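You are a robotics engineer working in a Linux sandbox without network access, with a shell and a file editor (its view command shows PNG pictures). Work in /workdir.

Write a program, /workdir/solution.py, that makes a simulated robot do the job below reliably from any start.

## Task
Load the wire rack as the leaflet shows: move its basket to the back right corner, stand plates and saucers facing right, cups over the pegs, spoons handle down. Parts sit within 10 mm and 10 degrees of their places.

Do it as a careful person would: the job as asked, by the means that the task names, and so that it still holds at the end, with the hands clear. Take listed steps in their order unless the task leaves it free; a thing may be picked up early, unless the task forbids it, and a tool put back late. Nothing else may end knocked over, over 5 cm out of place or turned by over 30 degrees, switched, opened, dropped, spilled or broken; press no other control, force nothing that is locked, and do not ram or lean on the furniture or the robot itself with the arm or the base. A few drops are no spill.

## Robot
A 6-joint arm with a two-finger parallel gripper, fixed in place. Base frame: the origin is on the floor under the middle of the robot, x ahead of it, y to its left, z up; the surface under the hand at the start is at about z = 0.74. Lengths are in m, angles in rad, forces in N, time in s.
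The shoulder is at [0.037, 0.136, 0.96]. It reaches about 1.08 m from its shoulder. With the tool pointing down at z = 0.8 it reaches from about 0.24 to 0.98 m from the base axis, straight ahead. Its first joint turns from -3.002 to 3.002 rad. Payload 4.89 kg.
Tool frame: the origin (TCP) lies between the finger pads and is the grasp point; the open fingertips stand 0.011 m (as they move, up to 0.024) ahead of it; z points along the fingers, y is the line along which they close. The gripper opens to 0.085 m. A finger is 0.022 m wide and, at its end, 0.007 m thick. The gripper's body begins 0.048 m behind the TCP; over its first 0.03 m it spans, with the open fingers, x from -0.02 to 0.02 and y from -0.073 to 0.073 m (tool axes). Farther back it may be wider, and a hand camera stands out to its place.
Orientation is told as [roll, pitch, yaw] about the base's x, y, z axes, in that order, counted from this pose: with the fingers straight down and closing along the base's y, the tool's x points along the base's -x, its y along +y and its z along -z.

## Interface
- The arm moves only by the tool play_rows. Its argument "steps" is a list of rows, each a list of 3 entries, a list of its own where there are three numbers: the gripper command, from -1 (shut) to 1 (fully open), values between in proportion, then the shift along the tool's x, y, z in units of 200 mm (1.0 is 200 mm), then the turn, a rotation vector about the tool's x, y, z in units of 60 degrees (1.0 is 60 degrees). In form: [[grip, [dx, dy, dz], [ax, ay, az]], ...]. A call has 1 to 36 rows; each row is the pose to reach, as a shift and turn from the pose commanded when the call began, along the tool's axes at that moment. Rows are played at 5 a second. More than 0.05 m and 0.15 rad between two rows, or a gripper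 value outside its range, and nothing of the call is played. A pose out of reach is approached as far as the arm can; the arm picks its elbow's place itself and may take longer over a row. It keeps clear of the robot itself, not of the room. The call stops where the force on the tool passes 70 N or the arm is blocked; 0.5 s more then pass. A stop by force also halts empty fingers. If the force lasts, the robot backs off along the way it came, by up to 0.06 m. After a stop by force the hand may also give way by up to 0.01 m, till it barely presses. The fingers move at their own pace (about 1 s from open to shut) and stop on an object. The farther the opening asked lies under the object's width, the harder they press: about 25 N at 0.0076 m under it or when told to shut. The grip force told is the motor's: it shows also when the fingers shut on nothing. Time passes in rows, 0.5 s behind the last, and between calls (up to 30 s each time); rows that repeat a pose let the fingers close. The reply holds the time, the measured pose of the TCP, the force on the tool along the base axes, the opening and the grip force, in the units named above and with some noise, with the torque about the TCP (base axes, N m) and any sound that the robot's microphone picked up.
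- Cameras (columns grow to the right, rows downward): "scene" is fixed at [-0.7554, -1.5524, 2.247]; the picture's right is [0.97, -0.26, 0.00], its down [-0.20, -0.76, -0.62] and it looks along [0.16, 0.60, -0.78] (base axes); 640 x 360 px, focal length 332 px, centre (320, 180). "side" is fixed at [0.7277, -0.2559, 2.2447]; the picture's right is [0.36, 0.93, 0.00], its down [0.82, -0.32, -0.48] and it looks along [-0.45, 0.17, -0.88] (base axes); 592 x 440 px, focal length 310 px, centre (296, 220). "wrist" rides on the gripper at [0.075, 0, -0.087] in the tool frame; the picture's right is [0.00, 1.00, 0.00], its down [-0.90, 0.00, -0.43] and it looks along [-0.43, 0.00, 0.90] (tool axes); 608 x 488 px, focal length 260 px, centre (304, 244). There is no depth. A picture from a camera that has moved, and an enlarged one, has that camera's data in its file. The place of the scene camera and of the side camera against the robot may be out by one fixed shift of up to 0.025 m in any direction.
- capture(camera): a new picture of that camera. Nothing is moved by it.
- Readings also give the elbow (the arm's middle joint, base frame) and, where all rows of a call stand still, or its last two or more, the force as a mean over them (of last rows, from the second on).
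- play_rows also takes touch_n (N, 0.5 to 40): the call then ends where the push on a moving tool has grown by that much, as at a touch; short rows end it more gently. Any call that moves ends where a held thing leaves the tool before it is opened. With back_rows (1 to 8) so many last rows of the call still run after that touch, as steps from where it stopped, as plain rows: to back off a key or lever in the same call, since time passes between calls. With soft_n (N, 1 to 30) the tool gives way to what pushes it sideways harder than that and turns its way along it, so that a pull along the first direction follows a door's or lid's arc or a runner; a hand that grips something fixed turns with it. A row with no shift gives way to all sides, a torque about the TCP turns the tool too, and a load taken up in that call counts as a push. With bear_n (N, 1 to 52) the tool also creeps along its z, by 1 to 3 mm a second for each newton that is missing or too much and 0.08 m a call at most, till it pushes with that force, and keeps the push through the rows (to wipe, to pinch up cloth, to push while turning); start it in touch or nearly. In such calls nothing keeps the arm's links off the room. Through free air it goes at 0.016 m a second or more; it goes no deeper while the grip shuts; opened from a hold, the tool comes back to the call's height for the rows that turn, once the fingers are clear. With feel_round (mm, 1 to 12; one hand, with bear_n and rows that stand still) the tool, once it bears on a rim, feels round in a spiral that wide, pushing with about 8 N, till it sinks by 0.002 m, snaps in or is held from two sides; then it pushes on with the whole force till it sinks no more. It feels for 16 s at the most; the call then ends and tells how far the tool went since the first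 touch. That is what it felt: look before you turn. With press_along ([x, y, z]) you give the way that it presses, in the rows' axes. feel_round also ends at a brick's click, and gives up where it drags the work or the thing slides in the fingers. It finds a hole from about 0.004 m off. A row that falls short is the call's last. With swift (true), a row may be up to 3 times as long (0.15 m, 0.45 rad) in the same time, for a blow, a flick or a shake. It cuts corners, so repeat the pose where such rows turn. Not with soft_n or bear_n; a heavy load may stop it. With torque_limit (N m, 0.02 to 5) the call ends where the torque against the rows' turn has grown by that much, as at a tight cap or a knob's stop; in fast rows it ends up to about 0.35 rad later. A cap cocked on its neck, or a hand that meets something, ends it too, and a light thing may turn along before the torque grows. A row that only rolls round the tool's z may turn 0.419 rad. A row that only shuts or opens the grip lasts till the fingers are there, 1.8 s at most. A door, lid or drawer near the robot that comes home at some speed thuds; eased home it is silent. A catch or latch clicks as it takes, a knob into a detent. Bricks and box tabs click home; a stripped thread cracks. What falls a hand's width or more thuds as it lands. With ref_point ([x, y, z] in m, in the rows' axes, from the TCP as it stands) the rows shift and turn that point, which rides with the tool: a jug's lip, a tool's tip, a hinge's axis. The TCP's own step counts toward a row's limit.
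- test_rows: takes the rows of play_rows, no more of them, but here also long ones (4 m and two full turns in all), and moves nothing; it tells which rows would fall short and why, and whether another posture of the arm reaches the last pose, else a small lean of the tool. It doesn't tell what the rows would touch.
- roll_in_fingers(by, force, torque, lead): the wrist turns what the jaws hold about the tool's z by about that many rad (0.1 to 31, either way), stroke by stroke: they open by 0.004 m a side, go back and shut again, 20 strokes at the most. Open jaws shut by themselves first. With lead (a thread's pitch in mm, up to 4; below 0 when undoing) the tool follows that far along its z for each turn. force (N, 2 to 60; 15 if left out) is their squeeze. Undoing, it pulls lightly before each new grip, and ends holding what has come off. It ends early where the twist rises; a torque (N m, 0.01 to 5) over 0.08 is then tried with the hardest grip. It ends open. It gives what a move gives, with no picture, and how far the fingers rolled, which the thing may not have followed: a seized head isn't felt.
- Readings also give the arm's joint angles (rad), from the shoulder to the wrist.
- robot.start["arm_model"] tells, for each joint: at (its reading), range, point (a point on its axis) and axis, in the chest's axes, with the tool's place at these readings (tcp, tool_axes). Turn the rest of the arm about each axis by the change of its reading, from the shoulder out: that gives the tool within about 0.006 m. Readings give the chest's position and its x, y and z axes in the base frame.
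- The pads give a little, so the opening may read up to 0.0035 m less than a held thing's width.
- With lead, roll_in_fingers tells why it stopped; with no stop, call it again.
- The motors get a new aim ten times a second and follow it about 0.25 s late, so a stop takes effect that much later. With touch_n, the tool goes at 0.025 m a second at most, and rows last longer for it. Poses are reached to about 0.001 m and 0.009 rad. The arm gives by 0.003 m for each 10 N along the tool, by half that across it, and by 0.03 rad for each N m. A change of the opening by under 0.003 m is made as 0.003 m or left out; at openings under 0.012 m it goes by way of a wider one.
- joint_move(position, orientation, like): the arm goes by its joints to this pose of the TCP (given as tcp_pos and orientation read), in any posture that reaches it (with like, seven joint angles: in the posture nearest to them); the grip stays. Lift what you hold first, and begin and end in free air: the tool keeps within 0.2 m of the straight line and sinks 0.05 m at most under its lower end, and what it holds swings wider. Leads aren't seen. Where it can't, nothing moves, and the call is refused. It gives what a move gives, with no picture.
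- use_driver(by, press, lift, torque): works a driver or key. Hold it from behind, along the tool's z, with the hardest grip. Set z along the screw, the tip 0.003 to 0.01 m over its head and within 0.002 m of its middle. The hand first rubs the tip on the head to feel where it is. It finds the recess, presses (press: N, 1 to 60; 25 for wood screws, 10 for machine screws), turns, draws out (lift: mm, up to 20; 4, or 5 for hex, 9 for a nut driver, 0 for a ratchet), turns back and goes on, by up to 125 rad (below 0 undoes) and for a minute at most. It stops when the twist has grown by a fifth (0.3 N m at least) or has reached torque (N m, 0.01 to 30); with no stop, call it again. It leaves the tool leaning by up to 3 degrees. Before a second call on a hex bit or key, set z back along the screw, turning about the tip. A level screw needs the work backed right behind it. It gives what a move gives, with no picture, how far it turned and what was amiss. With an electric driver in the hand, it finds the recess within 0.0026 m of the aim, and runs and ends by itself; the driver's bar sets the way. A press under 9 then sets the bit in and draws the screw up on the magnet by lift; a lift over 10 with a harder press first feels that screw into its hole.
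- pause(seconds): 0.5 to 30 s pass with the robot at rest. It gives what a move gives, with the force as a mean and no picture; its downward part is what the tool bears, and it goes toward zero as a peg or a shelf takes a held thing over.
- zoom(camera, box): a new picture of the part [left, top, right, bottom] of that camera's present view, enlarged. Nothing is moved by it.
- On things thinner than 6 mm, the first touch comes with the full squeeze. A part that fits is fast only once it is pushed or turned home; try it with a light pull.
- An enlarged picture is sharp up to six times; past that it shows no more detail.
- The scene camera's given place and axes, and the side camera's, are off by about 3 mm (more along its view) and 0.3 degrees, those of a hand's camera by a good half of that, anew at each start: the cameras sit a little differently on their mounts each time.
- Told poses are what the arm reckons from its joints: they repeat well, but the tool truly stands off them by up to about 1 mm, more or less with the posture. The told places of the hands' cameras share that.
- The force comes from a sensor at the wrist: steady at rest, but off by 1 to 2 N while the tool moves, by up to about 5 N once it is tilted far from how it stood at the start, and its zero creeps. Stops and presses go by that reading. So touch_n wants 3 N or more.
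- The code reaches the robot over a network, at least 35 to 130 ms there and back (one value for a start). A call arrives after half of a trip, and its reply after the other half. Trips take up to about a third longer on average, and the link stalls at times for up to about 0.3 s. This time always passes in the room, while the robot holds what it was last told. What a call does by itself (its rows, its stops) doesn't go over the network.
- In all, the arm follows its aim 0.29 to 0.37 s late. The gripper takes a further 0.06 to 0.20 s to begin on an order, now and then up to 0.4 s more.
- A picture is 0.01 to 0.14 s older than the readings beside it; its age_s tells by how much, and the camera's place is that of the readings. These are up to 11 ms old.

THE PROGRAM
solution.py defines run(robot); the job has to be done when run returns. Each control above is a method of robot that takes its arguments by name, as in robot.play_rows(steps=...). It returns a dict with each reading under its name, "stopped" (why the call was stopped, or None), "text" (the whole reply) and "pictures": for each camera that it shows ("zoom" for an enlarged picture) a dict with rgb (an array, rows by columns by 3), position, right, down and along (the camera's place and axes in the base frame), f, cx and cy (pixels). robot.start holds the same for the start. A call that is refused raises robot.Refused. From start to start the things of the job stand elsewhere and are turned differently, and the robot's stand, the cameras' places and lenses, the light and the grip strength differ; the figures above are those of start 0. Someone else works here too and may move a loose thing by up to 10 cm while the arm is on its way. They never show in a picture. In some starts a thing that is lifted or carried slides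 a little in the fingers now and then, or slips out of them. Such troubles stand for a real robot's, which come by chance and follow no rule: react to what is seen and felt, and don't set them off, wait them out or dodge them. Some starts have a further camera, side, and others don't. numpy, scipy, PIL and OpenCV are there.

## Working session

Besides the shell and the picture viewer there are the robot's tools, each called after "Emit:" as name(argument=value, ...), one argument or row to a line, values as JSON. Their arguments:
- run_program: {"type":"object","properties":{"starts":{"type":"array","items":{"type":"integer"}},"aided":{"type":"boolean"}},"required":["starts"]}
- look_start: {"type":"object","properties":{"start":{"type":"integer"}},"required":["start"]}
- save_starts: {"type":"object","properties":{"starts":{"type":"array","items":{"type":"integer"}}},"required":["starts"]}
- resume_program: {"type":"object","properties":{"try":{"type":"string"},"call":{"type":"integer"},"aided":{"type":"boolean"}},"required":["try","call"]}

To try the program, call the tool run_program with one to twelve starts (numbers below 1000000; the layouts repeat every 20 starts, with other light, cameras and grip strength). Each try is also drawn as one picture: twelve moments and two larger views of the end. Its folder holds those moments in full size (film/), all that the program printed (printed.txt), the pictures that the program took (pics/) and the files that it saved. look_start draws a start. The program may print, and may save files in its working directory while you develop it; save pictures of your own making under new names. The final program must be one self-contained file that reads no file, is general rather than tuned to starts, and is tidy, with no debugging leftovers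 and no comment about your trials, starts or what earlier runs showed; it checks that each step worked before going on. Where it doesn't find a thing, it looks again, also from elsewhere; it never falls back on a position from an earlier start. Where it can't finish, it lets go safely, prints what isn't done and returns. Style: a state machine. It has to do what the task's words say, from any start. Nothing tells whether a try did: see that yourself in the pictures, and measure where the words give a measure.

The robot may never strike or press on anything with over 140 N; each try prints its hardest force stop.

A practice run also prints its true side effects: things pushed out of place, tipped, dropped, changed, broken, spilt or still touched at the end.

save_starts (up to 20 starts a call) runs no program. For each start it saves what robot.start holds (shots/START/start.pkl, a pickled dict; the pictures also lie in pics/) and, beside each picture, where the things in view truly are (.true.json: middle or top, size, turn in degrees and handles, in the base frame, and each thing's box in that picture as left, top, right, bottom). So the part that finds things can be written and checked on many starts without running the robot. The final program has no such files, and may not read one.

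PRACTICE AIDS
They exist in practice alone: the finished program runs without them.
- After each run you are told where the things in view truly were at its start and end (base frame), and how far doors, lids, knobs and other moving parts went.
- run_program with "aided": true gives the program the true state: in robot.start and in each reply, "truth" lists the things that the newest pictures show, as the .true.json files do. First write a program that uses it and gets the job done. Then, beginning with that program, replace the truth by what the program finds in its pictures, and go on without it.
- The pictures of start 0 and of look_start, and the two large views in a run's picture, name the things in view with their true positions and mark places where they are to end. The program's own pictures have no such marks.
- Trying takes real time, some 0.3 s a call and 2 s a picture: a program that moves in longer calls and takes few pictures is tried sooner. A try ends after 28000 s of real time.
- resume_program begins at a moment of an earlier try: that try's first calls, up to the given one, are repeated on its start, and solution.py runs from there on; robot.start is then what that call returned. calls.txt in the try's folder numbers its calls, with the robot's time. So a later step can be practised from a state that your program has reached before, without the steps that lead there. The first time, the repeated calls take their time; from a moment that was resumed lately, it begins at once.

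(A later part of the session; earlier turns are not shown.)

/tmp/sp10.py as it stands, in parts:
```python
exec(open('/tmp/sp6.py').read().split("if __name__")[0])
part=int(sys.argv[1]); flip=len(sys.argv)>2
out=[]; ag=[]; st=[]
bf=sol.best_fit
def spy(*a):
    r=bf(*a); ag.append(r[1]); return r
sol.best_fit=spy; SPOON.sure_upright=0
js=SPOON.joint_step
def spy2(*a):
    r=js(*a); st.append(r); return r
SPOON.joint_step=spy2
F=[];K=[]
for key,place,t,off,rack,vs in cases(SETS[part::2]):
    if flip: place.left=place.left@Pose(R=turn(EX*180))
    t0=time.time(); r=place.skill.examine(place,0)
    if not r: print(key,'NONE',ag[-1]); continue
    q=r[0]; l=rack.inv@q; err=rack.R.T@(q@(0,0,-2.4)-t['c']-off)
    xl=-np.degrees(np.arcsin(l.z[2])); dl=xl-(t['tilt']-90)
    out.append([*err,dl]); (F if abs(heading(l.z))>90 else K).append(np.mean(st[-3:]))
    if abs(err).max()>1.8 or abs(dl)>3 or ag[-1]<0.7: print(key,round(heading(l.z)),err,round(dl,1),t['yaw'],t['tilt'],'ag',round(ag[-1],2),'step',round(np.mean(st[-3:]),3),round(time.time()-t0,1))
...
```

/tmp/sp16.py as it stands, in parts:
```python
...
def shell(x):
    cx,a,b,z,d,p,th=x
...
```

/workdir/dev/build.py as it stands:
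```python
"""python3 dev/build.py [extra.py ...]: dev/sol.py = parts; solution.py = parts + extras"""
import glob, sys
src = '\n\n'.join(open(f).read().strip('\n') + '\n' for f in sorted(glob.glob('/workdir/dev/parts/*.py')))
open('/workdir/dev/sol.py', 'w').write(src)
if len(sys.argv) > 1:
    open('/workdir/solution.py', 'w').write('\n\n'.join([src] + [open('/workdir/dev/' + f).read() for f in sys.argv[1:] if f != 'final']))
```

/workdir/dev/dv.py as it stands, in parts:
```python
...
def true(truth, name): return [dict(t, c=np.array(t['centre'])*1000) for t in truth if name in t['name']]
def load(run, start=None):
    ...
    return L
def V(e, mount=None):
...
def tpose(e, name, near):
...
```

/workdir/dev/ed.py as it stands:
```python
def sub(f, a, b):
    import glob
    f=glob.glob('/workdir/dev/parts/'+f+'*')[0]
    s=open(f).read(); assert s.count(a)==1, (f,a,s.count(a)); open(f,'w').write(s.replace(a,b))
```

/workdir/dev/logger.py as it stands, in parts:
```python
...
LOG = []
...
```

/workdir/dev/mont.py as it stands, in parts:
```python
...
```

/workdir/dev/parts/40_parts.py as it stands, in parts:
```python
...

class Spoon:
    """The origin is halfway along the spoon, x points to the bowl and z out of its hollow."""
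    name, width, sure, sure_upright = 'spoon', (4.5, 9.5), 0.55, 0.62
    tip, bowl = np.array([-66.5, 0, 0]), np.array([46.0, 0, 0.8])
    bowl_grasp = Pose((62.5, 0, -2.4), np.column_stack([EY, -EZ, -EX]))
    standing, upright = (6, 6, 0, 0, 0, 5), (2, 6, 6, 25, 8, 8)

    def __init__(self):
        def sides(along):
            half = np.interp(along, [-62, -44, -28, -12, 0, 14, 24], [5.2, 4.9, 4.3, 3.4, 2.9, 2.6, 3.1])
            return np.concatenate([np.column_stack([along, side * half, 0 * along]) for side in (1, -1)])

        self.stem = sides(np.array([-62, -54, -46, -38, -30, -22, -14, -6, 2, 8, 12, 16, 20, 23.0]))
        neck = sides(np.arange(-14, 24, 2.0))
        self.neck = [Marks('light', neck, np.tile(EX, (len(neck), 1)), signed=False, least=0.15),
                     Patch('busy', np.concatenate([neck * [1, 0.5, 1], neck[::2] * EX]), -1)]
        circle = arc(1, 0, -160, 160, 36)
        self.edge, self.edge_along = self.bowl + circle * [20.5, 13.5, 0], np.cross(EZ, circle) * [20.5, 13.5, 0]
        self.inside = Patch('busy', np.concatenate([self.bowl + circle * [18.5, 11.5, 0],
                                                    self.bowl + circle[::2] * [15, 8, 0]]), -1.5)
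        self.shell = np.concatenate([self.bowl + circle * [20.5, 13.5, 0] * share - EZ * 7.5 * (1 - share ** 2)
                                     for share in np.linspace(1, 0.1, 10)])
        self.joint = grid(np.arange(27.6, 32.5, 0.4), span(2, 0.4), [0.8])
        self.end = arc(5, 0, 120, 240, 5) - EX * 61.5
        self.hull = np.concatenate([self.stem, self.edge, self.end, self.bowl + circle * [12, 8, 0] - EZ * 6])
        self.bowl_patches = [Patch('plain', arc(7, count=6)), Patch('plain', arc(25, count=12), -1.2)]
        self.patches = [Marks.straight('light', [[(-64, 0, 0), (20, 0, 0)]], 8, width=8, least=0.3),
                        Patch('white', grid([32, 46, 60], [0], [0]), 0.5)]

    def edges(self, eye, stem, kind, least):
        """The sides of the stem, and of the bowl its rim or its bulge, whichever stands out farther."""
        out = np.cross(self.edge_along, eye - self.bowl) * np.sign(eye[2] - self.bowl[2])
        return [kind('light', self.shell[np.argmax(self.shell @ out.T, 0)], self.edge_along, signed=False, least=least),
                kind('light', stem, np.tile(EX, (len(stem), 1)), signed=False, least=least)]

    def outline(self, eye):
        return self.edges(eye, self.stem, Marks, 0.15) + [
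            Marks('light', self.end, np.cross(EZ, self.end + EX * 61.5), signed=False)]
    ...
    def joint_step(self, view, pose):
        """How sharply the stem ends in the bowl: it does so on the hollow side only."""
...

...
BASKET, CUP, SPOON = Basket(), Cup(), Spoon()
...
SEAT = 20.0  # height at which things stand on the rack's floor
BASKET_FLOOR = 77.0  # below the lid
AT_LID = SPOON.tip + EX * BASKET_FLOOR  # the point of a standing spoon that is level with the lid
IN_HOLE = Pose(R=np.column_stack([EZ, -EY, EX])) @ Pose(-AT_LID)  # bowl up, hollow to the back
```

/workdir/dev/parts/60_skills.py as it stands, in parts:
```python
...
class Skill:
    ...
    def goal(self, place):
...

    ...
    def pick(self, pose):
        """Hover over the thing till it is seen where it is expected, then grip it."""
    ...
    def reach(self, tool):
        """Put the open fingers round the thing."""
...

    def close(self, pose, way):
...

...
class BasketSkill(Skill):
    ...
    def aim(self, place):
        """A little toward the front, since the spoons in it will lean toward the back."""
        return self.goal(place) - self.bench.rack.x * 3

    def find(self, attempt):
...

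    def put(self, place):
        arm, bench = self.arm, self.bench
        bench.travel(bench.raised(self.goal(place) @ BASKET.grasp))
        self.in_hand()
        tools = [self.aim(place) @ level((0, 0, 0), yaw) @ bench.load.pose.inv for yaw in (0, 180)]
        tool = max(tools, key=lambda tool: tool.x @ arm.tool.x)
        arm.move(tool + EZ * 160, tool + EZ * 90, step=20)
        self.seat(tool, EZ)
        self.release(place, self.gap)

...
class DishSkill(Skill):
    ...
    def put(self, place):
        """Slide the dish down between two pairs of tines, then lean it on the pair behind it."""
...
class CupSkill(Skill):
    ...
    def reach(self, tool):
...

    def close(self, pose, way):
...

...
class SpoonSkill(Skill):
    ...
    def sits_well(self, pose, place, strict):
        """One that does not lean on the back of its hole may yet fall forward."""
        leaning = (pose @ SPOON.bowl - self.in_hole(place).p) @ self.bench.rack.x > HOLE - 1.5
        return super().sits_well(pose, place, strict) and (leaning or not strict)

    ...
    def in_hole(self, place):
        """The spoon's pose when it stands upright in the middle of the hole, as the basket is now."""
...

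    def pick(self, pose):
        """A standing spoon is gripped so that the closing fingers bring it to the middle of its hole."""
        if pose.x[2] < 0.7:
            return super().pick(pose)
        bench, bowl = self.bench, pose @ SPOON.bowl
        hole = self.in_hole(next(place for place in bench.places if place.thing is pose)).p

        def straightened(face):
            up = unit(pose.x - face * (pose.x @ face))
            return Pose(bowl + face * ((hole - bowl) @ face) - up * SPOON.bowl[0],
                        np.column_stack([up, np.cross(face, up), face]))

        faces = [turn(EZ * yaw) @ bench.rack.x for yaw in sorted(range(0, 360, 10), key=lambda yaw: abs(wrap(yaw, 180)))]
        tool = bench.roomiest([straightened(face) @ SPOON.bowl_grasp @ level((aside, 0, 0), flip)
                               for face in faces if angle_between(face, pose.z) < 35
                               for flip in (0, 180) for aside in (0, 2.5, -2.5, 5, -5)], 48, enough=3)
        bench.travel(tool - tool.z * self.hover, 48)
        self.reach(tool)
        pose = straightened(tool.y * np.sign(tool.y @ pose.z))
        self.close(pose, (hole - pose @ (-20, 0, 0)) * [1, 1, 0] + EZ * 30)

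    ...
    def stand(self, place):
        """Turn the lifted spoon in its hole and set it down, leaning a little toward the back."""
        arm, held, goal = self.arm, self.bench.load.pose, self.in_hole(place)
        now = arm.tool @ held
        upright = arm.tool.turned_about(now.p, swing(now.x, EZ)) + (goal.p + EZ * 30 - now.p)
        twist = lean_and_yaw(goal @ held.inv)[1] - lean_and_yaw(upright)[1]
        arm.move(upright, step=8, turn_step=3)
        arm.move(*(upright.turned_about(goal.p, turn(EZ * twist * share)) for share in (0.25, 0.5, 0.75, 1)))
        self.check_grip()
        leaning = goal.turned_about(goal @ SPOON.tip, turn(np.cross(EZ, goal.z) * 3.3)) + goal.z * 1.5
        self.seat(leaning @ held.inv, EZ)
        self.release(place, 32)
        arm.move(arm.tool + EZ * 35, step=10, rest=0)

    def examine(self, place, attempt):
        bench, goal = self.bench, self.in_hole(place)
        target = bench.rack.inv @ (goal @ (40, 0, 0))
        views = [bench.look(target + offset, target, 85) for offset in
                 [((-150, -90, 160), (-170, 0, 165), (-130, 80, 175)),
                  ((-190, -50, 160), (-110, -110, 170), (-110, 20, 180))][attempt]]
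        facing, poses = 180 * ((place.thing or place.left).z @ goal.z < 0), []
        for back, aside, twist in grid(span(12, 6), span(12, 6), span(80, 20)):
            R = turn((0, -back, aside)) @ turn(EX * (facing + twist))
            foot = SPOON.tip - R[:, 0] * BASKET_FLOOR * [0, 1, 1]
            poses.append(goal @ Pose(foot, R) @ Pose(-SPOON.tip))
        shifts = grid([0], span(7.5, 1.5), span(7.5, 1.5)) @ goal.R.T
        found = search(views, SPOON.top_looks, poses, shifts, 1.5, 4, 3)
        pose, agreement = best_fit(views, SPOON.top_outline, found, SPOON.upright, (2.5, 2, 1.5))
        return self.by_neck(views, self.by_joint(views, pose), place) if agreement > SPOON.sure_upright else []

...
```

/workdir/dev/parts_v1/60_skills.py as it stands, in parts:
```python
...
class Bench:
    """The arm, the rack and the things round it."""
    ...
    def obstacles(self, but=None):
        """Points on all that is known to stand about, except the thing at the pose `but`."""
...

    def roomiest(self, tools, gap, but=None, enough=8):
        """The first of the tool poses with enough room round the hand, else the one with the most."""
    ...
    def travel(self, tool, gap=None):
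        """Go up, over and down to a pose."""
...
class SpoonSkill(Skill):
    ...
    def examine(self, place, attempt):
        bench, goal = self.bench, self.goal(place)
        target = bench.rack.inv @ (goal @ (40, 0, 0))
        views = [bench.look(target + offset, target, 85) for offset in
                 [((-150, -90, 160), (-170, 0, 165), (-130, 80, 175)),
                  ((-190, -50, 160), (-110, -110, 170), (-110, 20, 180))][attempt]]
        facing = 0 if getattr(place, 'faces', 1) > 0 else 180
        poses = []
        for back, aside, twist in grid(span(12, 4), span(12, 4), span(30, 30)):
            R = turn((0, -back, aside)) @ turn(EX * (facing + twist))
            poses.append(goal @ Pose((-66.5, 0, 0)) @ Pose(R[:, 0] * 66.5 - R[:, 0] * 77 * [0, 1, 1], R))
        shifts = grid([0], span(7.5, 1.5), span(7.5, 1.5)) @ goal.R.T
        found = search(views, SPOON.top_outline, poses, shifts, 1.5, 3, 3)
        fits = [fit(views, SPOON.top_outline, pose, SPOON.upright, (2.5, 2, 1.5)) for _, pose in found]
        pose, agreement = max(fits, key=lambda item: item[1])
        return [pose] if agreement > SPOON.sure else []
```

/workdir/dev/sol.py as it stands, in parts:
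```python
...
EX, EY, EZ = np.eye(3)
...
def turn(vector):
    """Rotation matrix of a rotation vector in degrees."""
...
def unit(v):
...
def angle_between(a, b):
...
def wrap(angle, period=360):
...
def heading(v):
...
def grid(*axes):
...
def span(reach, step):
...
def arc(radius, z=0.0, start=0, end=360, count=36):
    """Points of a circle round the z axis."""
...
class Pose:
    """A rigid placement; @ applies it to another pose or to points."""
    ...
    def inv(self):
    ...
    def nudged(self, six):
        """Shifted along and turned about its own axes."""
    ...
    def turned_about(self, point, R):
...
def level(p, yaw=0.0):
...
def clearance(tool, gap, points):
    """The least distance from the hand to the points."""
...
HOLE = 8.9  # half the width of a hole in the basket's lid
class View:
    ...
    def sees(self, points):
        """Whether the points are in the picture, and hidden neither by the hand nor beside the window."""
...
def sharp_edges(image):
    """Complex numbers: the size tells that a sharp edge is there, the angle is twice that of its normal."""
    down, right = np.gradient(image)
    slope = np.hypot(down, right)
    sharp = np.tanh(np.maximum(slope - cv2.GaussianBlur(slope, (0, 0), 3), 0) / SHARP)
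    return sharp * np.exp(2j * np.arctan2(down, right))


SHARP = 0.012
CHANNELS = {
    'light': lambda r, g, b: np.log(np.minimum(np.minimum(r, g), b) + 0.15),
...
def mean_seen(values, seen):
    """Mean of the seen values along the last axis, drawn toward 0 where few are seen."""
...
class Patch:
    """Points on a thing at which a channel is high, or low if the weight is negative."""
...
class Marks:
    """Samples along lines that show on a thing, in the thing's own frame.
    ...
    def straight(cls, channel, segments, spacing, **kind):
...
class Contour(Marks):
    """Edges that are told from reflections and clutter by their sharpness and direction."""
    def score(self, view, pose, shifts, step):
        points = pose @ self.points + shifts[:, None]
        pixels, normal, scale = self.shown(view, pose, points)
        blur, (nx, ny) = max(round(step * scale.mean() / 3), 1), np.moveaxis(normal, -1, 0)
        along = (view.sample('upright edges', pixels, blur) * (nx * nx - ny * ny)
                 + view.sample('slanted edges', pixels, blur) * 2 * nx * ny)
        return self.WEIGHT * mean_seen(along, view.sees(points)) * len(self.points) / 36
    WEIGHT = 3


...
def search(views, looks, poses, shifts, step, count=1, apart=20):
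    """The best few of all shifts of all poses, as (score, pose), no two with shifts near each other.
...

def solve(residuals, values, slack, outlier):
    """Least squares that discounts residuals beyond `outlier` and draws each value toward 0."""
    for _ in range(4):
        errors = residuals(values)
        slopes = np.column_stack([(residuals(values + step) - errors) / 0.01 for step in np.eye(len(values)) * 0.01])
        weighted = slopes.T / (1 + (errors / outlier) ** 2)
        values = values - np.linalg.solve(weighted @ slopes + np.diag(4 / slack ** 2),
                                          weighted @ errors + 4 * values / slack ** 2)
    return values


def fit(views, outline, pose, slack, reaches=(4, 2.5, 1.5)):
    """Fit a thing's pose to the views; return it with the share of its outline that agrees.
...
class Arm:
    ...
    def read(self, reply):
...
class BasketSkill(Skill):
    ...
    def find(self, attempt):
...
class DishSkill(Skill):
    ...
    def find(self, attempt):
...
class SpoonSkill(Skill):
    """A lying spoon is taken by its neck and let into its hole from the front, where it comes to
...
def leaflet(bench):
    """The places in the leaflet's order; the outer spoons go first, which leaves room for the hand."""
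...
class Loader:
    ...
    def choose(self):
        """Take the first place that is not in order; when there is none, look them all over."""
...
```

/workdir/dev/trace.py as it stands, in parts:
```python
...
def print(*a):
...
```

```bash
cd /workdir && python3 - <<'E'
exec(open('/workdir/dev/ed.py').read())
sub('20', "/ SHARP)", "/ 0.008)")
sub('20', "SHARP = 0.012\n", "")
sub('20', "        return self.WEIGHT * mean_seen(along, view.sees(points)) * len(self.points) / 36\n    WEIGHT = 3\n", "        return (along * view.sees(points)).sum(-1) / 12\n")
s=open('/workdir/dev/parts/40_parts.py').read()
a=s.index("class Spoon:"); b=s.index("    def edges(")
s=s[:a]+'''class Spoon:
    """The origin is halfway along the spoon, x points to the bowl and z out of its hollow."""
    name, width, sure, sure_upright = 'spoon', (4.5, 9.5), 0.55, 0.62
    tip, bowl = np.array([-66.5, 0, 0]), np.array([45.4, 0, 0.8])
    bowl_grasp = Pose((62.5, 0, -2.4), np.column_stack([EY, -EZ, -EX]))
    standing, upright = (6, 6, 0, 0, 0, 5), (2, 6, 6, 25, 8, 8)

    def __init__(self):
        def sides(along):
            half = np.interp(along, [-62, -44, -28, -12, 0, 14, 24], [5.2, 4.9, 4.3, 3.4, 2.9, 2.6, 3.1])
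            return np.concatenate([np.column_stack([along, side * half, 0 * along]) for side in (1, -1)])

        self.stem = sides(np.array([-62, -54, -46, -38, -30, -22, -14, -6, 2, 8, 12, 16, 20, 23.0]))
        neck = sides(np.arange(-14, 24, 2.0))
        self.neck = [Contour('light', neck, np.tile(EX, (len(neck), 1)), signed=False),
                     Patch('busy', np.concatenate([neck * [1, 0.5, 1], neck[::2] * EX]), -1)]
        self.joint = grid(np.arange(27.6, 32, 0.4), span(2, 0.4), [0.8])
        self.end = arc(5, 0, 120, 240, 5) - EX * 61.5
        circle, size = arc(1, 0, -160, 160, 36), np.array([21.1, 13.9, 0])
        self.shell = np.concatenate([self.bowl + circle * size * share - EZ * 6.8 * (1 - share ** 2.2)
                                     for share in np.linspace(1, 0.1, 10)])
        self.rim_along = np.cross(EZ, circle) * size
        self.inside = Patch('busy', np.concatenate([self.bowl + circle * [18.5, 11.5, 0],
                                                    self.bowl + circle[::2] * [15, 8, 0]]), -1.5)
        self.hull = np.concatenate([self.stem, self.end, self.shell[:36], self.shell[144:180]])
        self.bowl_patches = [Patch('plain', arc(7, count=6)), Patch('plain', arc(25, count=12), -1.2)]
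        self.patches = [Marks.straight('light', [[(-64, 0, 0), (20, 0, 0)]], 8, width=8, least=0.3),
                        Patch('white', grid([32, 46, 60], [0], [0]), 0.5)]

'''+s[b:]
s=s.replace("self.edge_along","self.rim_along").replace("BASKET_FLOOR = 77.0","BASKET_FLOOR = 77.7")
open('/workdir/dev/parts/40_parts.py','w').write(s)
s=open('/workdir/dev/parts/60_skills.py').read()
a=s.index("        found = search(views, SPOON.top_looks")
s=s[:a]+'''        fits = [fit(views, SPOON.top_outline, pose, SPOON.upright, (2.5, 2, 1.5))
                for _, pose in search(views, SPOON.top_looks, poses, shifts, 1.5, 4, 3)]
        pose = choose(views, SPOON.top_looks, [pose for pose, _ in fits])
        pose, agreement = fit(views, SPOON.top_outline, self.by_neck(views, pose, place), SPOON.leaning, (2, 1.5))
        return [self.by_joint(views, pose)] if agreement > SPOON.sure_upright else []

    def by_neck(self, views, pose, place):
        """The bowl shows where the spoon is; its lean shows better in the neck, down into the hole."""
        place.holder.thing = fit(views, BASKET.outline, place.holder.thing, (3, 3, 0.5, 0, 0, 1), (4, 3, 2, 1.5))[0]
        hole = self.in_hole(place) @ IN_HOLE.inv
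        for view in views:
            view.window = hole
        poses = [pose @ Pose(SPOON.bowl, turn(angles)) @ Pose(-SPOON.bowl)
                 for angles in grid([0], span(8, 0.8), span(14, 0.7))]
        through = [pose for pose in poses if np.all(abs(hole.inv @ (pose @ AT_LID))[:2] < (HOLE - 0.5, HOLE - 2))]
        return choose(views, lambda eye: SPOON.neck, through or [pose])

    def by_joint(self, views, pose):
        """The outline fits either face; turn the pose round if the stem's joint clearly shows the other."""
        hollow = [(pose.inv @ view.camera.p)[2] > 0 for view in views]
        step = np.mean([SPOON.joint_step(view, pose) for view in views])
        if all(hollow) and step < 0.06 or not any(hollow) and step > 0.11:
            return pose.nudged((0, 0, 1.6, 180, 0, 0))
        return pose
'''
open('/workdir/dev/parts/60_skills.py','w').write(s)
sub('40', "    standing, upright = (6, 6, 0, 0, 0, 5), (2, 6, 6, 25, 8, 8)", "    standing, upright, leaning = (6, 6, 0, 0, 0, 5), (2, 6, 6, 25, 8, 8), (2, 6, 6, 25, 0.3, 0.3)")
sub('20', '''def solve(residuals''', '''def choose(views, looks, poses):
    """The pose that scores best as it is."""
    return search(views, looks, poses, np.zeros((1, 3)), 0)[0][1]


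def solve(residuals''')
E
sed -i 's/sol.best_fit=spy; //; s/^bf=sol.best_fit/bf=sol.fit/' /tmp/sp10.py && sed -i 's/^SPOON.sure_upright=0/sol.fit=spy; SPOON.sure_upright=0/' /tmp/sp10.py && python3 dev/build.py; (OMP_NUM_THREADS=1 python3 /tmp/sp10.py 0 > /tmp/o0 2>&1 &  sleep 3; OMP_NUM_THREADS=1 python3 /tmp/sp10.py 1 > /tmp/o1 2>&1; wait); cat /tmp/o0 /tmp/o1
```

```text
(16, 0, 986) 168 [-0.7  0.8 -2. ] -0.4 38.0 81 ag 0.82 step 0.284 2.9
(19, 6, 382) 157 [ 1.8  0.  -0.9] 0.1 87.0 84 ag 0.79 step 0.159 4.5
(19, 6, 599) 162 [ 1.8 -0.1  0.1] 1.6 95.0 84 ag 0.87 step 0.192 3.2
(19, 6, 820) 164 [ 1.7 -0.3 -2.2] 1.0 88.0 83 ag 0.86 step 0.27 3.0
68 [ 0.2 -0.1 -0.6 -0.2] [8.3 4.9 4.8 7.4] ag [47.7 48.5 51.5 51.5 52.3] front [12.2 15.9 17.4 19.2] back [3.3 3.6 4.6 5. ]
(18, 11, 146) 0 [-1.8  0.2  0. ] 0.4 93.0 90 ag 0.95 step 0.017 2.5
(20, 1, 559) -147 [ 2.4  1.7 -0.4] 2.0 -55.0 90 ag 0.77 step 0.106 4.0
(20, 1, 575) -148 [ 3.1  1.6 -0.8] 2.0 -55.0 90 ag 0.8 step 0.14 4.3
(20, 1, 602) 180 [ 1.8  0.5 -0.5] 3.0 -4.0 82 ag 0.89 step 0.2 3.2
72 [-0.4  0.2 -0.3  0.1] [9.  5.  4.  9.3] ag [39.4 46.2 48.5 48.8 49.2] front [10.6 14.  15.3 18.3] back [4.3 4.4 4.7 4.9]
```

```bash
cd /workdir && python3 - <<'E'
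exec(open('/workdir/dev/ed.py').read())
sub('60', "if all(hollow) and step < 0.06 or not any(hollow) and step > 0.11:", "if all(hollow) and step < 0.065 or not any(hollow) and step > 0.085:")
sub('60', "self.bench.rack.x * 3\n", "self.bench.rack.x * 3.5\n")
s=open('/workdir/dev/parts/60_skills.py').read()
a=s.index('        """A standing spoon is gripped'); b=s.index("    def put(self, place):\n        if self.bench.load.pose.x[2]")
s=s[:a]+'''        """The fingers close on a standing spoon so that they tip it, about its foot, off its hole's wall."""
        if pose.x[2] < 0.7:
            return super().pick(pose)
        bench, foot, neck = self.bench, pose @ SPOON.tip, pose @ AT_LID
        hole = self.in_hole(next(place for place in bench.places if place.thing is pose)).p

        def tipped(face):
            up = unit(neck + face * ((hole - neck) @ face) - foot)
            side = unit(np.cross(face, up))
            return Pose(foot, np.column_stack([up, side, np.cross(up, side)])) @ Pose(-SPOON.tip)

        faces = [turn(EZ * yaw) @ bench.rack.x for yaw in sorted(range(0, 360, 10), key=lambda yaw: abs(wrap(yaw, 180)))]
        faces.sort(key=lambda face: max(angle_between(face, pose.z), 35))
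        tool = bench.roomiest([tipped(face) @ SPOON.bowl_grasp @ level((aside, 0, 0), flip)
                               for face in faces if angle_between(face, pose.z) < 75
                               for flip in (0, 180) for aside in (0, 2.5, -2.5, 5, -5)], 44, enough=3)
        bench.travel(tool - tool.z * self.hover, 44)
        self.reach(tool)
        pose = tipped(unit(tool.y * [1, 1, 0]) * np.sign(tool.y @ pose.z))
        self.close(pose, (hole - pose @ (-20, 0, 0)) * [1, 1, 0] + EZ * 30)

'''+s[b:]
open('/workdir/dev/parts/60_skills.py','w').write(s)
sub('60', '''        leaning = goal.turned_about(goal @ SPOON.tip, turn(np.cross(EZ, goal.z) * 3.3)) + goal.z * 1.5
''', '''        way = goal.z if (goal.p - self.goal(place).p) @ goal.z < 1.8 else -goal.z
        leaning = goal.turned_about(goal @ SPOON.tip, turn(np.cross(EZ, way) * 3.6)) + way * 1.2
''')
sub('60', '''and set it down, leaning a little toward the back."""''', '''and set it down, leaning on the back of the hole,
        or on its front if the basket stands too far back for that."""''')
sub('60', '''        """One that does not lean on the back of its hole may yet fall forward."""
        leaning = (pose @ SPOON.bowl - self.in_hole(place).p) @ self.bench.rack.x > HOLE - 1.5
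''', '''        """One that leans on no wall of its hole may yet fall over."""
        leaning = abs((pose @ SPOON.bowl - self.in_hole(place).p) @ self.bench.rack.x) > HOLE - 1.5
''')
E
cat > /tmp/room2.py <<'E'
exec(open('/workdir/dev/dv.py').read())
class A: gap=12.5
class Stop(Exception): pass
rack=level((600,200,762),0)
b=Bench.__new__(Bench); b.arm=A(); b.rack=rack; b.loose={}; b.load=None
pl=b.places=leaflet(b)
for p in pl[:11]: p.thing=rack@p.where
pl[0].thing=pl[0].thing-rack.x*2
sp=pl[11].skill
def stood(p,dy=0):
    g=sp.in_hole(p); return g.turned_about(g@SPOON.tip,turn(np.cross(EZ,g.z)*4.5))+g.z*1.6+EY*dy
def tr(tool,gap): raise Stop(tool+tool.z*sp.hover)
b.travel=tr
for p in pl[11:]: p.thing=stood(p)
for place in pl[11:]:
    g=sp.in_hole(place); keep=place.thing
    for tw in (0,30,-30,60,-60,90):
        o=[]
        for nx,ny in ((7,6),(7,-6),(7,0),(-7,6),(-7,-6),(0,7),(0,-7)):
            neck=g@AT_LID+(nx,ny,0); foot=g@SPOON.tip-(nx,ny*1.2,0); up=unit(neck-foot)
            face=turn(EZ*(180+tw))@EX; side=unit(np.cross(face,up))
            place.thing=Pose(foot,np.column_stack([up,side,np.cross(up,side)]))@Pose(-SPOON.tip)
            try: sp.pick(place.thing)
            except Stop as e:
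                t=e.args[0]; o.append(f'{wrap(heading(t.y),180):4.0f}/{min(clearance(t+EZ*l,44,b.obstacles()) for l in (0,20)):.1f}')
            except Trouble: o.append('    NONE')
        print(place.label,f'{tw:4d}',*o)
    place.thing=keep
E
python3 /tmp/room2.py
```

```text
spoon 1    0   -1/9.0    1/9.0    0/8.9    1/5.8   -1/5.8    0/18.8    0/12.0
spoon 1   30   -1/7.3    1/7.4    0/7.1    1/3.7  -11/2.0    0/12.1    0/12.0
spoon 1  -30   -1/7.4    1/7.3    0/7.1   21/3.1   -1/3.7    0/12.1    0/12.0
spoon 1   60   30/4.1   30/7.5   30/8.4   30/7.9  -89/3.4   29/12.1   29/7.1
spoon 1  -60  -30/12.8  -30/4.1  -30/8.4   89/3.4  -69/3.4  -29/7.1  -20/3.6
spoon 1   90   61/4.0   40/3.4  -60/4.8   60/14.3  -69/3.0   59/8.5   70/3.1
spoon 4    0   -1/9.0    1/9.0    0/8.9    1/5.8   -1/5.8    0/12.0    0/18.8
spoon 4   30   -1/7.3    1/7.4    0/7.1    1/3.7  -21/3.1    0/12.0    0/12.1
spoon 4  -30   -1/7.4    1/7.3    0/7.1   11/2.0   -1/3.7    0/12.0    0/12.1
spoon 4   60   30/4.1   30/12.8   30/8.4   69/3.4  -89/3.4   20/3.6   29/7.1
spoon 4  -60  -30/7.5  -30/4.1  -30/8.4   89/3.4  -30/7.9  -29/7.1  -29/12.1
spoon 4   90  -50/3.1   60/7.8   60/4.8  -61/4.7  -60/9.8  -59/4.7  -70/3.4
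spoon 2    0   -1/9.0    1/2.6    0/8.9    1/5.8   -1/2.6    0/12.0     NONE
spoon 2   30   -1/7.3    1/2.6    0/7.1    1/3.7   -1/1.8    0/12.0     NONE
spoon 2  -30   -1/7.4    1/2.6    0/7.1   11/2.0   -1/2.6    0/12.0     NONE
spoon 2   60   30/4.0    1/2.6   10/3.6   11/1.9     NONE   20/3.6     NONE
spoon 2  -60  -30/7.5    1/2.6  -30/3.5   60/1.6     NONE  -29/7.1     NONE
spoon 2   90  -40/5.3     NONE   20/2.1  -30/1.0     NONE  -39/3.5     NONE
spoon 3    0   -1/2.6    1/9.0    0/8.9    1/2.6   -1/5.8     NONE    0/12.0
spoon 3   30   -1/2.6    1/7.4    0/7.1    1/2.6  -11/2.0     NONE    0/12.0
spoon 3  -30   -1/2.6    1/7.3    0/7.1    1/1.8   -1/3.7     NONE    0/12.0
spoon 3   60   -1/2.6   30/7.5   30/3.5     NONE  -60/1.6     NONE   29/7.1
spoon 3  -60   -1/2.6  -30/4.0  -10/3.6     NONE  -11/1.9     NONE  -20/3.6
spoon 3   90     NONE   40/3.4   30/3.5     NONE  -60/1.6     NONE   39/3.0
```

```bash
cd /workdir && python3 - <<'E'
exec(open('/workdir/dev/ed.py').read())
sub('60', "for aside in (0, 2.5, -2.5, 5, -5)]", "for aside in (0, 2.5, -2.5, 5, -5, 7, -7)]")
E
python3 dev/build.py logger.py trace.py && python3 -c "import solution" && python3 - <<'E'
exec(open('/workdir/dev/dv.py').read())
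# lying-spoon find and hover fits with the new bowl shape, on logged pictures
class B: pass
for run,st in ((19,15),(19,6),(20,1),(20,7)):
    L=load(run,st)
    for e in L:
        if e.get('place') and 'spoon' in e['place'] and e['tag'].startswith('find'):
            rack=Pose(*e['rack']); b=B(); b.arm=None; b.rack=rack; v=V(e); b.look=lambda *a:v
            r=SpoonSkill(b,SPOON).find(0)
            T=[t for t in true(e['truth'],'spoon') if (rack.inv@t['c'])[2]<40]
            print(run,st,e['n'],len(r),'of',len(T),[(rack.R.T@(p@(0,0,-2.4)-tpose(e,'spoon',p.p)['c'])).round(1).tolist() for p in r])
E
```

```text
(no output)
```

```bash
cd /workdir && python3 - <<'E'
exec(open('/workdir/dev/dv.py').read())
class B: pass
for run,st in ((19,15),(19,6),(20,1),(20,7)):
    L=load(run,st)
    for e in L:
        if e.get('place') and 'spoon' in e['place'] and 'find' in e['tag'] and 400<e['picture']['f']<700:
            rack=Pose(*e['rack']); b=B(); b.arm=None; b.rack=rack; v=V(e); b.look=lambda *a:v
            r=SpoonSkill(b,SPOON).find(0)
            T=[t for t in true(e['truth'],'spoon') if (rack.inv@t['c'])[2]<40]
            print(run,st,e['n'],len(r),'of',len(T),[(rack.R.T@(p@(0,0,-2.4)-tpose(e,'spoon',p.p)['c'])).round(1).tolist() for p in r])
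E
```

```text
19 15 365 3 of 4 [[-0.2, -0.5, 0.1], [-0.3, -0.5, 0.1], [-0.4, -0.6, 0.1]]
19 15 420 3 of 3 [[0.0, -0.2, 0.1], [-0.1, -0.2, 0.1], [-0.3, -0.3, 0.1]]
19 15 478 2 of 2 [[0.1, -0.3, 0.1], [-0.2, -0.3, 0.1]]
19 15 542 1 of 1 [[-0.3, -0.5, 0.1]]
19 15 553 1 of 1 [[-0.2, -0.4, 0.1]]
19 6 363 4 of 4 [[-0.6, -2.3, -1.9], [-0.2, -2.3, -1.9], [-1.0, -2.3, -1.9], [-0.8, -2.3, -1.9]]
19 6 580 3 of 3 [[-0.5, -2.2, -1.9], [-0.2, -2.2, -1.9], [-0.7, -2.3, -1.9]]
19 6 662 2 of 2 [[-0.4, -2.1, -1.9], [-0.5, -2.3, -1.9]]
19 6 684 2 of 2 [[-1.0, -2.5, -1.9], [-1.1, -2.2, -1.9]]
19 6 748 1 of 1 [[-0.7, -2.3, -1.9]]
19 6 798 1 of 1 [[-1.1, -2.0, -1.9]]
20 1 357 4 of 4 [[-0.3, 0.3, 0.4], [-0.2, 0.3, 0.4], [0.7, 0.3, 0.4], [0.7, 0.2, 0.4]]
20 1 412 3 of 3 [[-0.3, 0.5, 0.4], [0.7, 0.5, 0.4], [0.4, 0.4, 0.4]]
20 1 469 2 of 2 [[0.6, 0.5, 0.4], [0.5, 0.6, 0.4]]
20 1 524 1 of 1 [[0.7, 0.5, 0.4]]
20 7 357 4 of 4 [[-1.0, 0.8, -0.7], [0.2, 0.9, -0.7], [0.3, 0.8, -0.7], [0.1, 0.7, -0.7]]
20 7 416 3 of 3 [[-0.9, 0.9, -0.7], [-0.8, 0.9, -0.7], [-0.0, 0.9, -0.7]]
20 7 471 2 of 2 [[-0.9, 0.7, -0.7], [-0.1, 0.6, -0.7]]
20 7 526 1 of 1 [[0.1, 0.7, -0.7]]
```

Emit:
run_program(
  starts=[16,17,18,19,22,26],
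  aided=true,
)

```text
start 16: the program ran to its end; ended at 1021 s after 650 calls; force stops 0; side effects: none; picture: runs/021_start16/film.png
truly, at the start (base frame, m): slotted basket middle [0.53, 0.242, 0.844], turned -90.0 degrees; tea plate middle [0.558, 0.446, 0.845], turned -90.0 degrees; tea plate middle [0.558, 0.584, 0.845], turned -90.0 degrees; tea plate middle [0.558, 0.481, 0.845], turned -90.0 degrees; small saucer middle [0.558, 0.409, 0.835], turned -90.0 degrees; small saucer middle [0.558, 0.547, 0.835], turned -90.0 degrees; demitasse cup middle [0.618, -0.08, 0.792], turned -90.0 degrees; coffee spoon middle [0.502, -0.052, 0.773], turned 0.0 degrees; demitasse cup middle [0.618, -0.18, 0.792], turned -90.0 degrees; coffee spoon middle [0.502, -0.105, 0.773], turned 0.0 degrees; demitasse cup middle [0.706, -0.08, 0.792], turned -90.0 degrees; coffee spoon middle [0.502, -0.158, 0.773], turned 0.0 degrees; demitasse cup middle [0.706, -0.18, 0.792], turned -90.0 degrees; coffee spoon middle [0.502, -0.211, 0.773], turned 0.0 degrees; small wire rack middle [0.585, 0.185, 0.814], turned -90.0 degrees; rack kit board middle [0.588, 0.185, 0.796], turned -90.0 degrees
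truly, at the end (base frame, m): slotted basket middle [0.689, 0.098, 0.844], turned -89.0 degrees; tea plate middle [0.53, 0.331, 0.86], turned -87.0 degrees; tea plate middle [0.53, 0.268, 0.859], turned -87.0 degrees; tea plate middle [0.53, 0.299, 0.859], turned -84.0 degrees; small saucer middle [0.53, 0.236, 0.849], turned -90.0 degrees; small saucer middle [0.53, 0.173, 0.848], turned -85.0 degrees; small saucer middle [0.53, 0.205, 0.849], turned -91.0 degrees; demitasse cup middle [0.672, 0.31, 0.812], turned 0.0 degrees; coffee spoon middle [0.695, 0.032, 0.852], turned 2.0 degrees; demitasse cup middle [0.594, 0.06, 0.812], turned 177.0 degrees; coffee spoon middle [0.693, 0.165, 0.852], turned 1.0 degrees; demitasse cup middle [0.675, 0.221, 0.812], turned -90.0 degrees; coffee spoon middle [0.694, 0.127, 0.852], turned -1.0 degrees; demitasse cup middle [0.502, 0.058, 0.812], turned -45.0 degrees; coffee spoon middle [0.694, 0.071, 0.852], turned 2.0 degrees; small wire rack middle [0.585, 0.185, 0.814], turned -90.0 degrees
cup 3: it is no longer where it was seen
The rack is loaded.

start 17: the program ran to its end; ended at 1045 s after 650 calls; force stops 0; side effects: none; picture: runs/021_start17/film.png
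truly, at the start (base frame, m): slotted basket middle [0.53, 0.192, 0.844], turned -90.0 degrees; tea plate middle [0.558, 0.396, 0.845], turned -90.0 degrees; tea plate middle [0.558, 0.534, 0.845], turned -90.0 degrees; tea plate middle [0.558, 0.431, 0.845], turned -90.0 degrees; small saucer middle [0.558, 0.359, 0.835], turned -90.0 degrees; small saucer middle [0.558, 0.497, 0.835], turned -90.0 degrees; small saucer middle [0.558, 0.462, 0.835], turned -90.0 degrees; demitasse cup middle [0.618, -0.13, 0.792], turned -90.0 degrees; coffee spoon middle [0.502, -0.102, 0.773], turned 0.0 degrees; demitasse cup middle [0.618, -0.23, 0.792], turned -90.0 degrees; coffee spoon middle [0.501, -0.155, 0.773], turned 0.0 degrees; demitasse cup middle [0.706, -0.13, 0.792], turned -90.0 degrees; coffee spoon middle [0.501, -0.208, 0.773], turned 0.0 degrees; demitasse cup middle [0.706, -0.23, 0.792], turned -90.0 degrees; coffee spoon middle [0.501, -0.261, 0.773], turned 0.0 degrees; small wire rack middle [0.585, 0.135, 0.814], turned -90.0 degrees
truly, at the end (base frame, m): slotted basket middle [0.69, 0.051, 0.844], turned -90.0 degrees; tea plate middle [0.53, 0.28, 0.859], turned -92.0 degrees; tea plate middle [0.53, 0.218, 0.859], turned -90.0 degrees; tea plate middle [0.53, 0.249, 0.859], turned -85.0 degrees; small saucer middle [0.53, 0.185, 0.849], turned -98.0 degrees; small saucer middle [0.53, 0.123, 0.849], turned -94.0 degrees; small saucer middle [0.53, 0.155, 0.849], turned -92.0 degrees; demitasse cup middle [0.672, 0.26, 0.812], turned -15.0 degrees; coffee spoon middle [0.694, 0.118, 0.852], turned 1.0 degrees; demitasse cup middle [0.592, 0.008, 0.812], turned -30.0 degrees; coffee spoon middle [0.695, -0.016, 0.852], turned 0.0 degrees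; demitasse cup middle [0.672, 0.171, 0.812], turned -104.0 degrees; coffee spoon middle [0.694, 0.08, 0.852], turned 0.0 degrees; demitasse cup middle [0.502, 0.008, 0.812], turned -48.0 degrees; coffee spoon middle [0.695, 0.023, 0.852], turned 0.0 degrees; small wire rack middle [0.585, 0.135, 0.814], turned -90.0 degrees
cup 1: it is no longer where it was seen
The rack is loaded.

start 18: the program ran to its end; ended at 1126 s after 685 calls; force stops 0; side effects: none; picture: runs/021_start18/film.png
truly, at the start (base frame, m): slotted basket middle [0.58, 0.242, 0.844], turned -90.0 degrees; tea plate middle [0.608, 0.446, 0.845], turned -90.0 degrees; tea plate middle [0.608, 0.584, 0.845], turned -90.0 degrees; tea plate middle [0.608, 0.481, 0.845], turned -90.0 degrees; small saucer middle [0.608, 0.409, 0.835], turned -90.0 degrees; small saucer middle [0.608, 0.547, 0.835], turned -90.0 degrees; small saucer middle [0.608, 0.512, 0.835], turned -90.0 degrees; demitasse cup middle [0.668, -0.08, 0.792], turned -90.0 degrees; coffee spoon middle [0.552, -0.052, 0.773], turned 0.0 degrees; demitasse cup middle [0.668, -0.18, 0.792], turned -90.0 degrees; coffee spoon middle [0.552, -0.105, 0.773], turned 0.0 degrees; demitasse cup middle [0.756, -0.08, 0.792], turned -90.0 degrees; coffee spoon middle [0.552, -0.158, 0.773], turned 0.0 degrees; demitasse cup middle [0.756, -0.18, 0.792], turned -90.0 degrees; coffee spoon middle [0.552, -0.211, 0.773], turned 0.0 degrees; small wire rack middle [0.635, 0.185, 0.814], turned -90.0 degrees
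truly, at the end (base frame, m): slotted basket middle [0.739, 0.101, 0.844], turned -90.0 degrees; tea plate middle [0.58, 0.331, 0.86], turned -93.0 degrees; tea plate middle [0.58, 0.269, 0.86], turned -87.0 degrees; tea plate middle [0.58, 0.3, 0.86], turned -92.0 degrees; small saucer middle [0.58, 0.236, 0.849], turned -95.0 degrees; small saucer middle [0.58, 0.173, 0.848], turned -91.0 degrees; small saucer middle [0.58, 0.204, 0.848], turned -94.0 degrees; demitasse cup middle [0.723, 0.221, 0.812], turned -52.0 degrees; coffee spoon middle [0.744, 0.165, 0.852], turned 0.0 degrees; demitasse cup middle [0.643, 0.057, 0.812], turned -15.0 degrees; coffee spoon middle [0.744, 0.032, 0.852], turned 0.0 degrees; demitasse cup middle [0.723, 0.311, 0.812], turned -90.0 degrees; coffee spoon middle [0.744, 0.129, 0.852], turned 0.0 degrees; demitasse cup middle [0.554, 0.058, 0.812], turned 135.0 degrees; coffee spoon middle [0.744, 0.072, 0.852], turned 0.0 degrees; small wire rack middle [0.635, 0.185, 0.814], turned -90.0 degrees
cup 1: it is no longer where it was seen
cup 1: it slipped out of the fingers
spoon 2: it slipped out of the fingers
spoon 3: it slipped out of the fingers
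The rack is loaded.

start 19: the program ran to its end; ended at 1054 s after 652 calls; force stops 0; side effects: none; picture: runs/021_start19/film.png
truly, at the start (base frame, m): slotted basket middle [0.63, 0.142, 0.844], turned -90.0 degrees; tea plate middle [0.658, 0.346, 0.845], turned -90.0 degrees; tea plate middle [0.658, 0.484, 0.845], turned -90.0 degrees; tea plate middle [0.658, 0.381, 0.845], turned -90.0 degrees; small saucer middle [0.658, 0.309, 0.835], turned -90.0 degrees; small saucer middle [0.658, 0.447, 0.835], turned -90.0 degrees; small saucer middle [0.658, 0.412, 0.835], turned -90.0 degrees; demitasse cup middle [0.718, -0.18, 0.792], turned -90.0 degrees; coffee spoon middle [0.602, -0.152, 0.773], turned 0.0 degrees; demitasse cup middle [0.718, -0.28, 0.792], turned -90.0 degrees; coffee spoon middle [0.601, -0.205, 0.773], turned 0.0 degrees; demitasse cup middle [0.806, -0.18, 0.792], turned -90.0 degrees; coffee spoon middle [0.601, -0.258, 0.773], turned 0.0 degrees; demitasse cup middle [0.806, -0.28, 0.792], turned -90.0 degrees; coffee spoon middle [0.601, -0.311, 0.773], turned 0.0 degrees
truly, at the end (base frame, m): slotted basket middle [0.789, 0.0, 0.844], turned -90.0 degrees; tea plate middle [0.63, 0.231, 0.86], turned -91.0 degrees; tea plate middle [0.63, 0.169, 0.86], turned -85.0 degrees; tea plate middle [0.63, 0.199, 0.859], turned -88.0 degrees; small saucer middle [0.63, 0.135, 0.849], turned -95.0 degrees; small saucer middle [0.63, 0.073, 0.849], turned -94.0 degrees; small saucer middle [0.63, 0.104, 0.849], turned -86.0 degrees; demitasse cup middle [0.773, 0.21, 0.812], turned 0.0 degrees; coffee spoon middle [0.793, 0.067, 0.852], turned 1.0 degrees; demitasse cup middle [0.693, -0.04, 0.812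], turned -179.0 degrees; coffee spoon middle [0.794, -0.067, 0.852], turned 0.0 degrees; demitasse cup middle [0.773, 0.121, 0.812], turned -98.0 degrees; coffee spoon middle [0.794, 0.029, 0.852], turned -2.0 degrees; demitasse cup middle [0.603, -0.042, 0.812], turned -41.0 degrees; coffee spoon middle [0.794, -0.028, 0.852], turned 2.0 degrees; small wire rack middle [0.685, 0.085, 0.814], turned -90.0 degrees
cup 2: it is no longer where it was seen
The rack is loaded.

start 22: the program ran to its end; ended at 1007 s after 644 calls; force stops 0; side effects: none; picture: runs/021_start22/film.png
truly, at the start (base frame, m): slotted basket middle [0.63, 0.092, 0.844], turned -90.0 degrees; tea plate middle [0.658, 0.296, 0.845], turned -90.0 degrees; tea plate middle [0.658, 0.434, 0.845], turned -90.0 degrees; tea plate middle [0.658, 0.331, 0.845], turned -90.0 degrees; small saucer middle [0.658, 0.259, 0.835], turned -90.0 degrees; small saucer middle [0.658, 0.397, 0.835], turned -90.0 degrees; small saucer middle [0.658, 0.362, 0.835], turned -90.0 degrees; demitasse cup middle [0.718, -0.23, 0.792], turned -90.0 degrees; coffee spoon middle [0.602, -0.202, 0.773], turned 0.0 degrees; demitasse cup middle [0.718, -0.33, 0.792], turned -90.0 degrees; coffee spoon middle [0.602, -0.255, 0.773], turned 0.0 degrees; demitasse cup middle [0.806, -0.23, 0.792], turned -90.0 degrees; coffee spoon middle [0.602, -0.308, 0.773], turned 0.0 degrees; demitasse cup middle [0.806, -0.33, 0.792], turned -90.0 degrees; coffee spoon middle [0.602, -0.361, 0.773], turned 0.0 degrees; small wire rack middle [0.685, 0.035, 0.814], turned -90.0 degrees
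truly, at the end (base frame, m): slotted basket middle [0.789, -0.05, 0.844], turned -90.0 degrees; tea plate middle [0.63, 0.181, 0.859], turned -89.0 degrees; tea plate middle [0.63, 0.119, 0.86], turned -89.0 degrees; tea plate middle [0.63, 0.15, 0.86], turned -90.0 degrees; small saucer middle [0.63, 0.086, 0.849], turned -102.0 degrees; small saucer middle [0.63, 0.024, 0.849], turned -91.0 degrees; small saucer middle [0.63, 0.055, 0.849], turned -92.0 degrees; demitasse cup middle [0.773, 0.162, 0.812], turned 0.0 degrees; coffee spoon middle [0.793, 0.018, 0.852], turned 0.0 degrees; demitasse cup middle [0.692, -0.09, 0.812], turned -180.0 degrees; coffee spoon middle [0.794, -0.114, 0.852], turned 0.0 degrees; demitasse cup middle [0.772, 0.07, 0.812], turned -135.0 degrees; coffee spoon middle [0.793, -0.02, 0.852], turned 0.0 degrees; demitasse cup middle [0.603, -0.092, 0.812], turned -45.0 degrees; coffee spoon middle [0.794, -0.079, 0.852], turned 1.0 degrees; small wire rack middle [0.685, 0.035, 0.814], turned -90.0 degrees
The rack is loaded.

start 26: the program ran to its end; ended at 1484 s after 966 calls; force stops 0; side effects: none; picture: runs/021_start26/film.png
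truly, at the start (base frame, m): slotted basket middle [0.239, 0.44, 0.844], turned -45.0 degrees; tea plate middle [0.115, 0.604, 0.845], turned -45.0 degrees; tea plate middle [0.017, 0.701, 0.845], turned -45.0 degrees; tea plate middle [0.09, 0.628, 0.845], turned -45.0 degrees; small saucer middle [0.141, 0.577, 0.835], turned -45.0 degrees; small saucer middle [0.043, 0.675, 0.835], turned -45.0 degrees; small saucer middle [0.068, 0.651, 0.835], turned -45.0 degrees; demitasse cup middle [0.529, 0.274, 0.792], turned -45.0 degrees; coffee spoon middle [0.427, 0.212, 0.773], turned 45.0 degrees; demitasse cup middle [0.6, 0.204, 0.792], turned -45.0 degrees; coffee spoon middle [0.464, 0.174, 0.773], turned 45.0 degrees; demitasse cup middle [0.591, 0.337, 0.792], turned -45.0 degrees; coffee spoon middle [0.502, 0.137, 0.773], turned 45.0 degrees; demitasse cup middle [0.662, 0.266, 0.792], turned -45.0 degrees; coffee spoon middle [0.539, 0.099, 0.773], turned 45.0 degrees; small wire rack middle [0.318, 0.439, 0.814], turned -45.0 degrees
truly, at the end (base frame, m): slotted basket middle [0.455, 0.45, 0.844], turned -41.0 degrees; tea plate middle [0.176, 0.503, 0.86], turned -41.0 degrees; tea plate middle [0.22, 0.458, 0.859], turned -41.0 degrees; tea plate middle [0.198, 0.481, 0.86], turned -35.0 degrees; small saucer middle [0.245, 0.435, 0.848], turned -39.0 degrees; small saucer middle [0.288, 0.391, 0.849], turned -46.0 degrees; small saucer middle [0.266, 0.413, 0.849], turned -44.0 degrees; demitasse cup middle [0.292, 0.589, 0.812], turned 45.0 degrees; coffee spoon middle [0.499, 0.4, 0.852], turned -131.0 degrees; demitasse cup middle [0.414, 0.355, 0.812], turned 15.0 degrees; coffee spoon middle [0.409, 0.496, 0.852], turned 49.0 degrees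; demitasse cup middle [0.355, 0.526, 0.812], turned -89.0 degrees; coffee spoon middle [0.435, 0.473, 0.852], turned 50.0 degrees; demitasse cup middle [0.349, 0.289, 0.812], turned 5.0 degrees; coffee spoon middle [0.479, 0.435, 0.852], turned 49.0 degrees; small wire rack middle [0.318, 0.439, 0.814], turned -45.0 degrees
plate 1: it is no longer where it was seen
spoon 3: there is no room for the hand
The rack is loaded.
```

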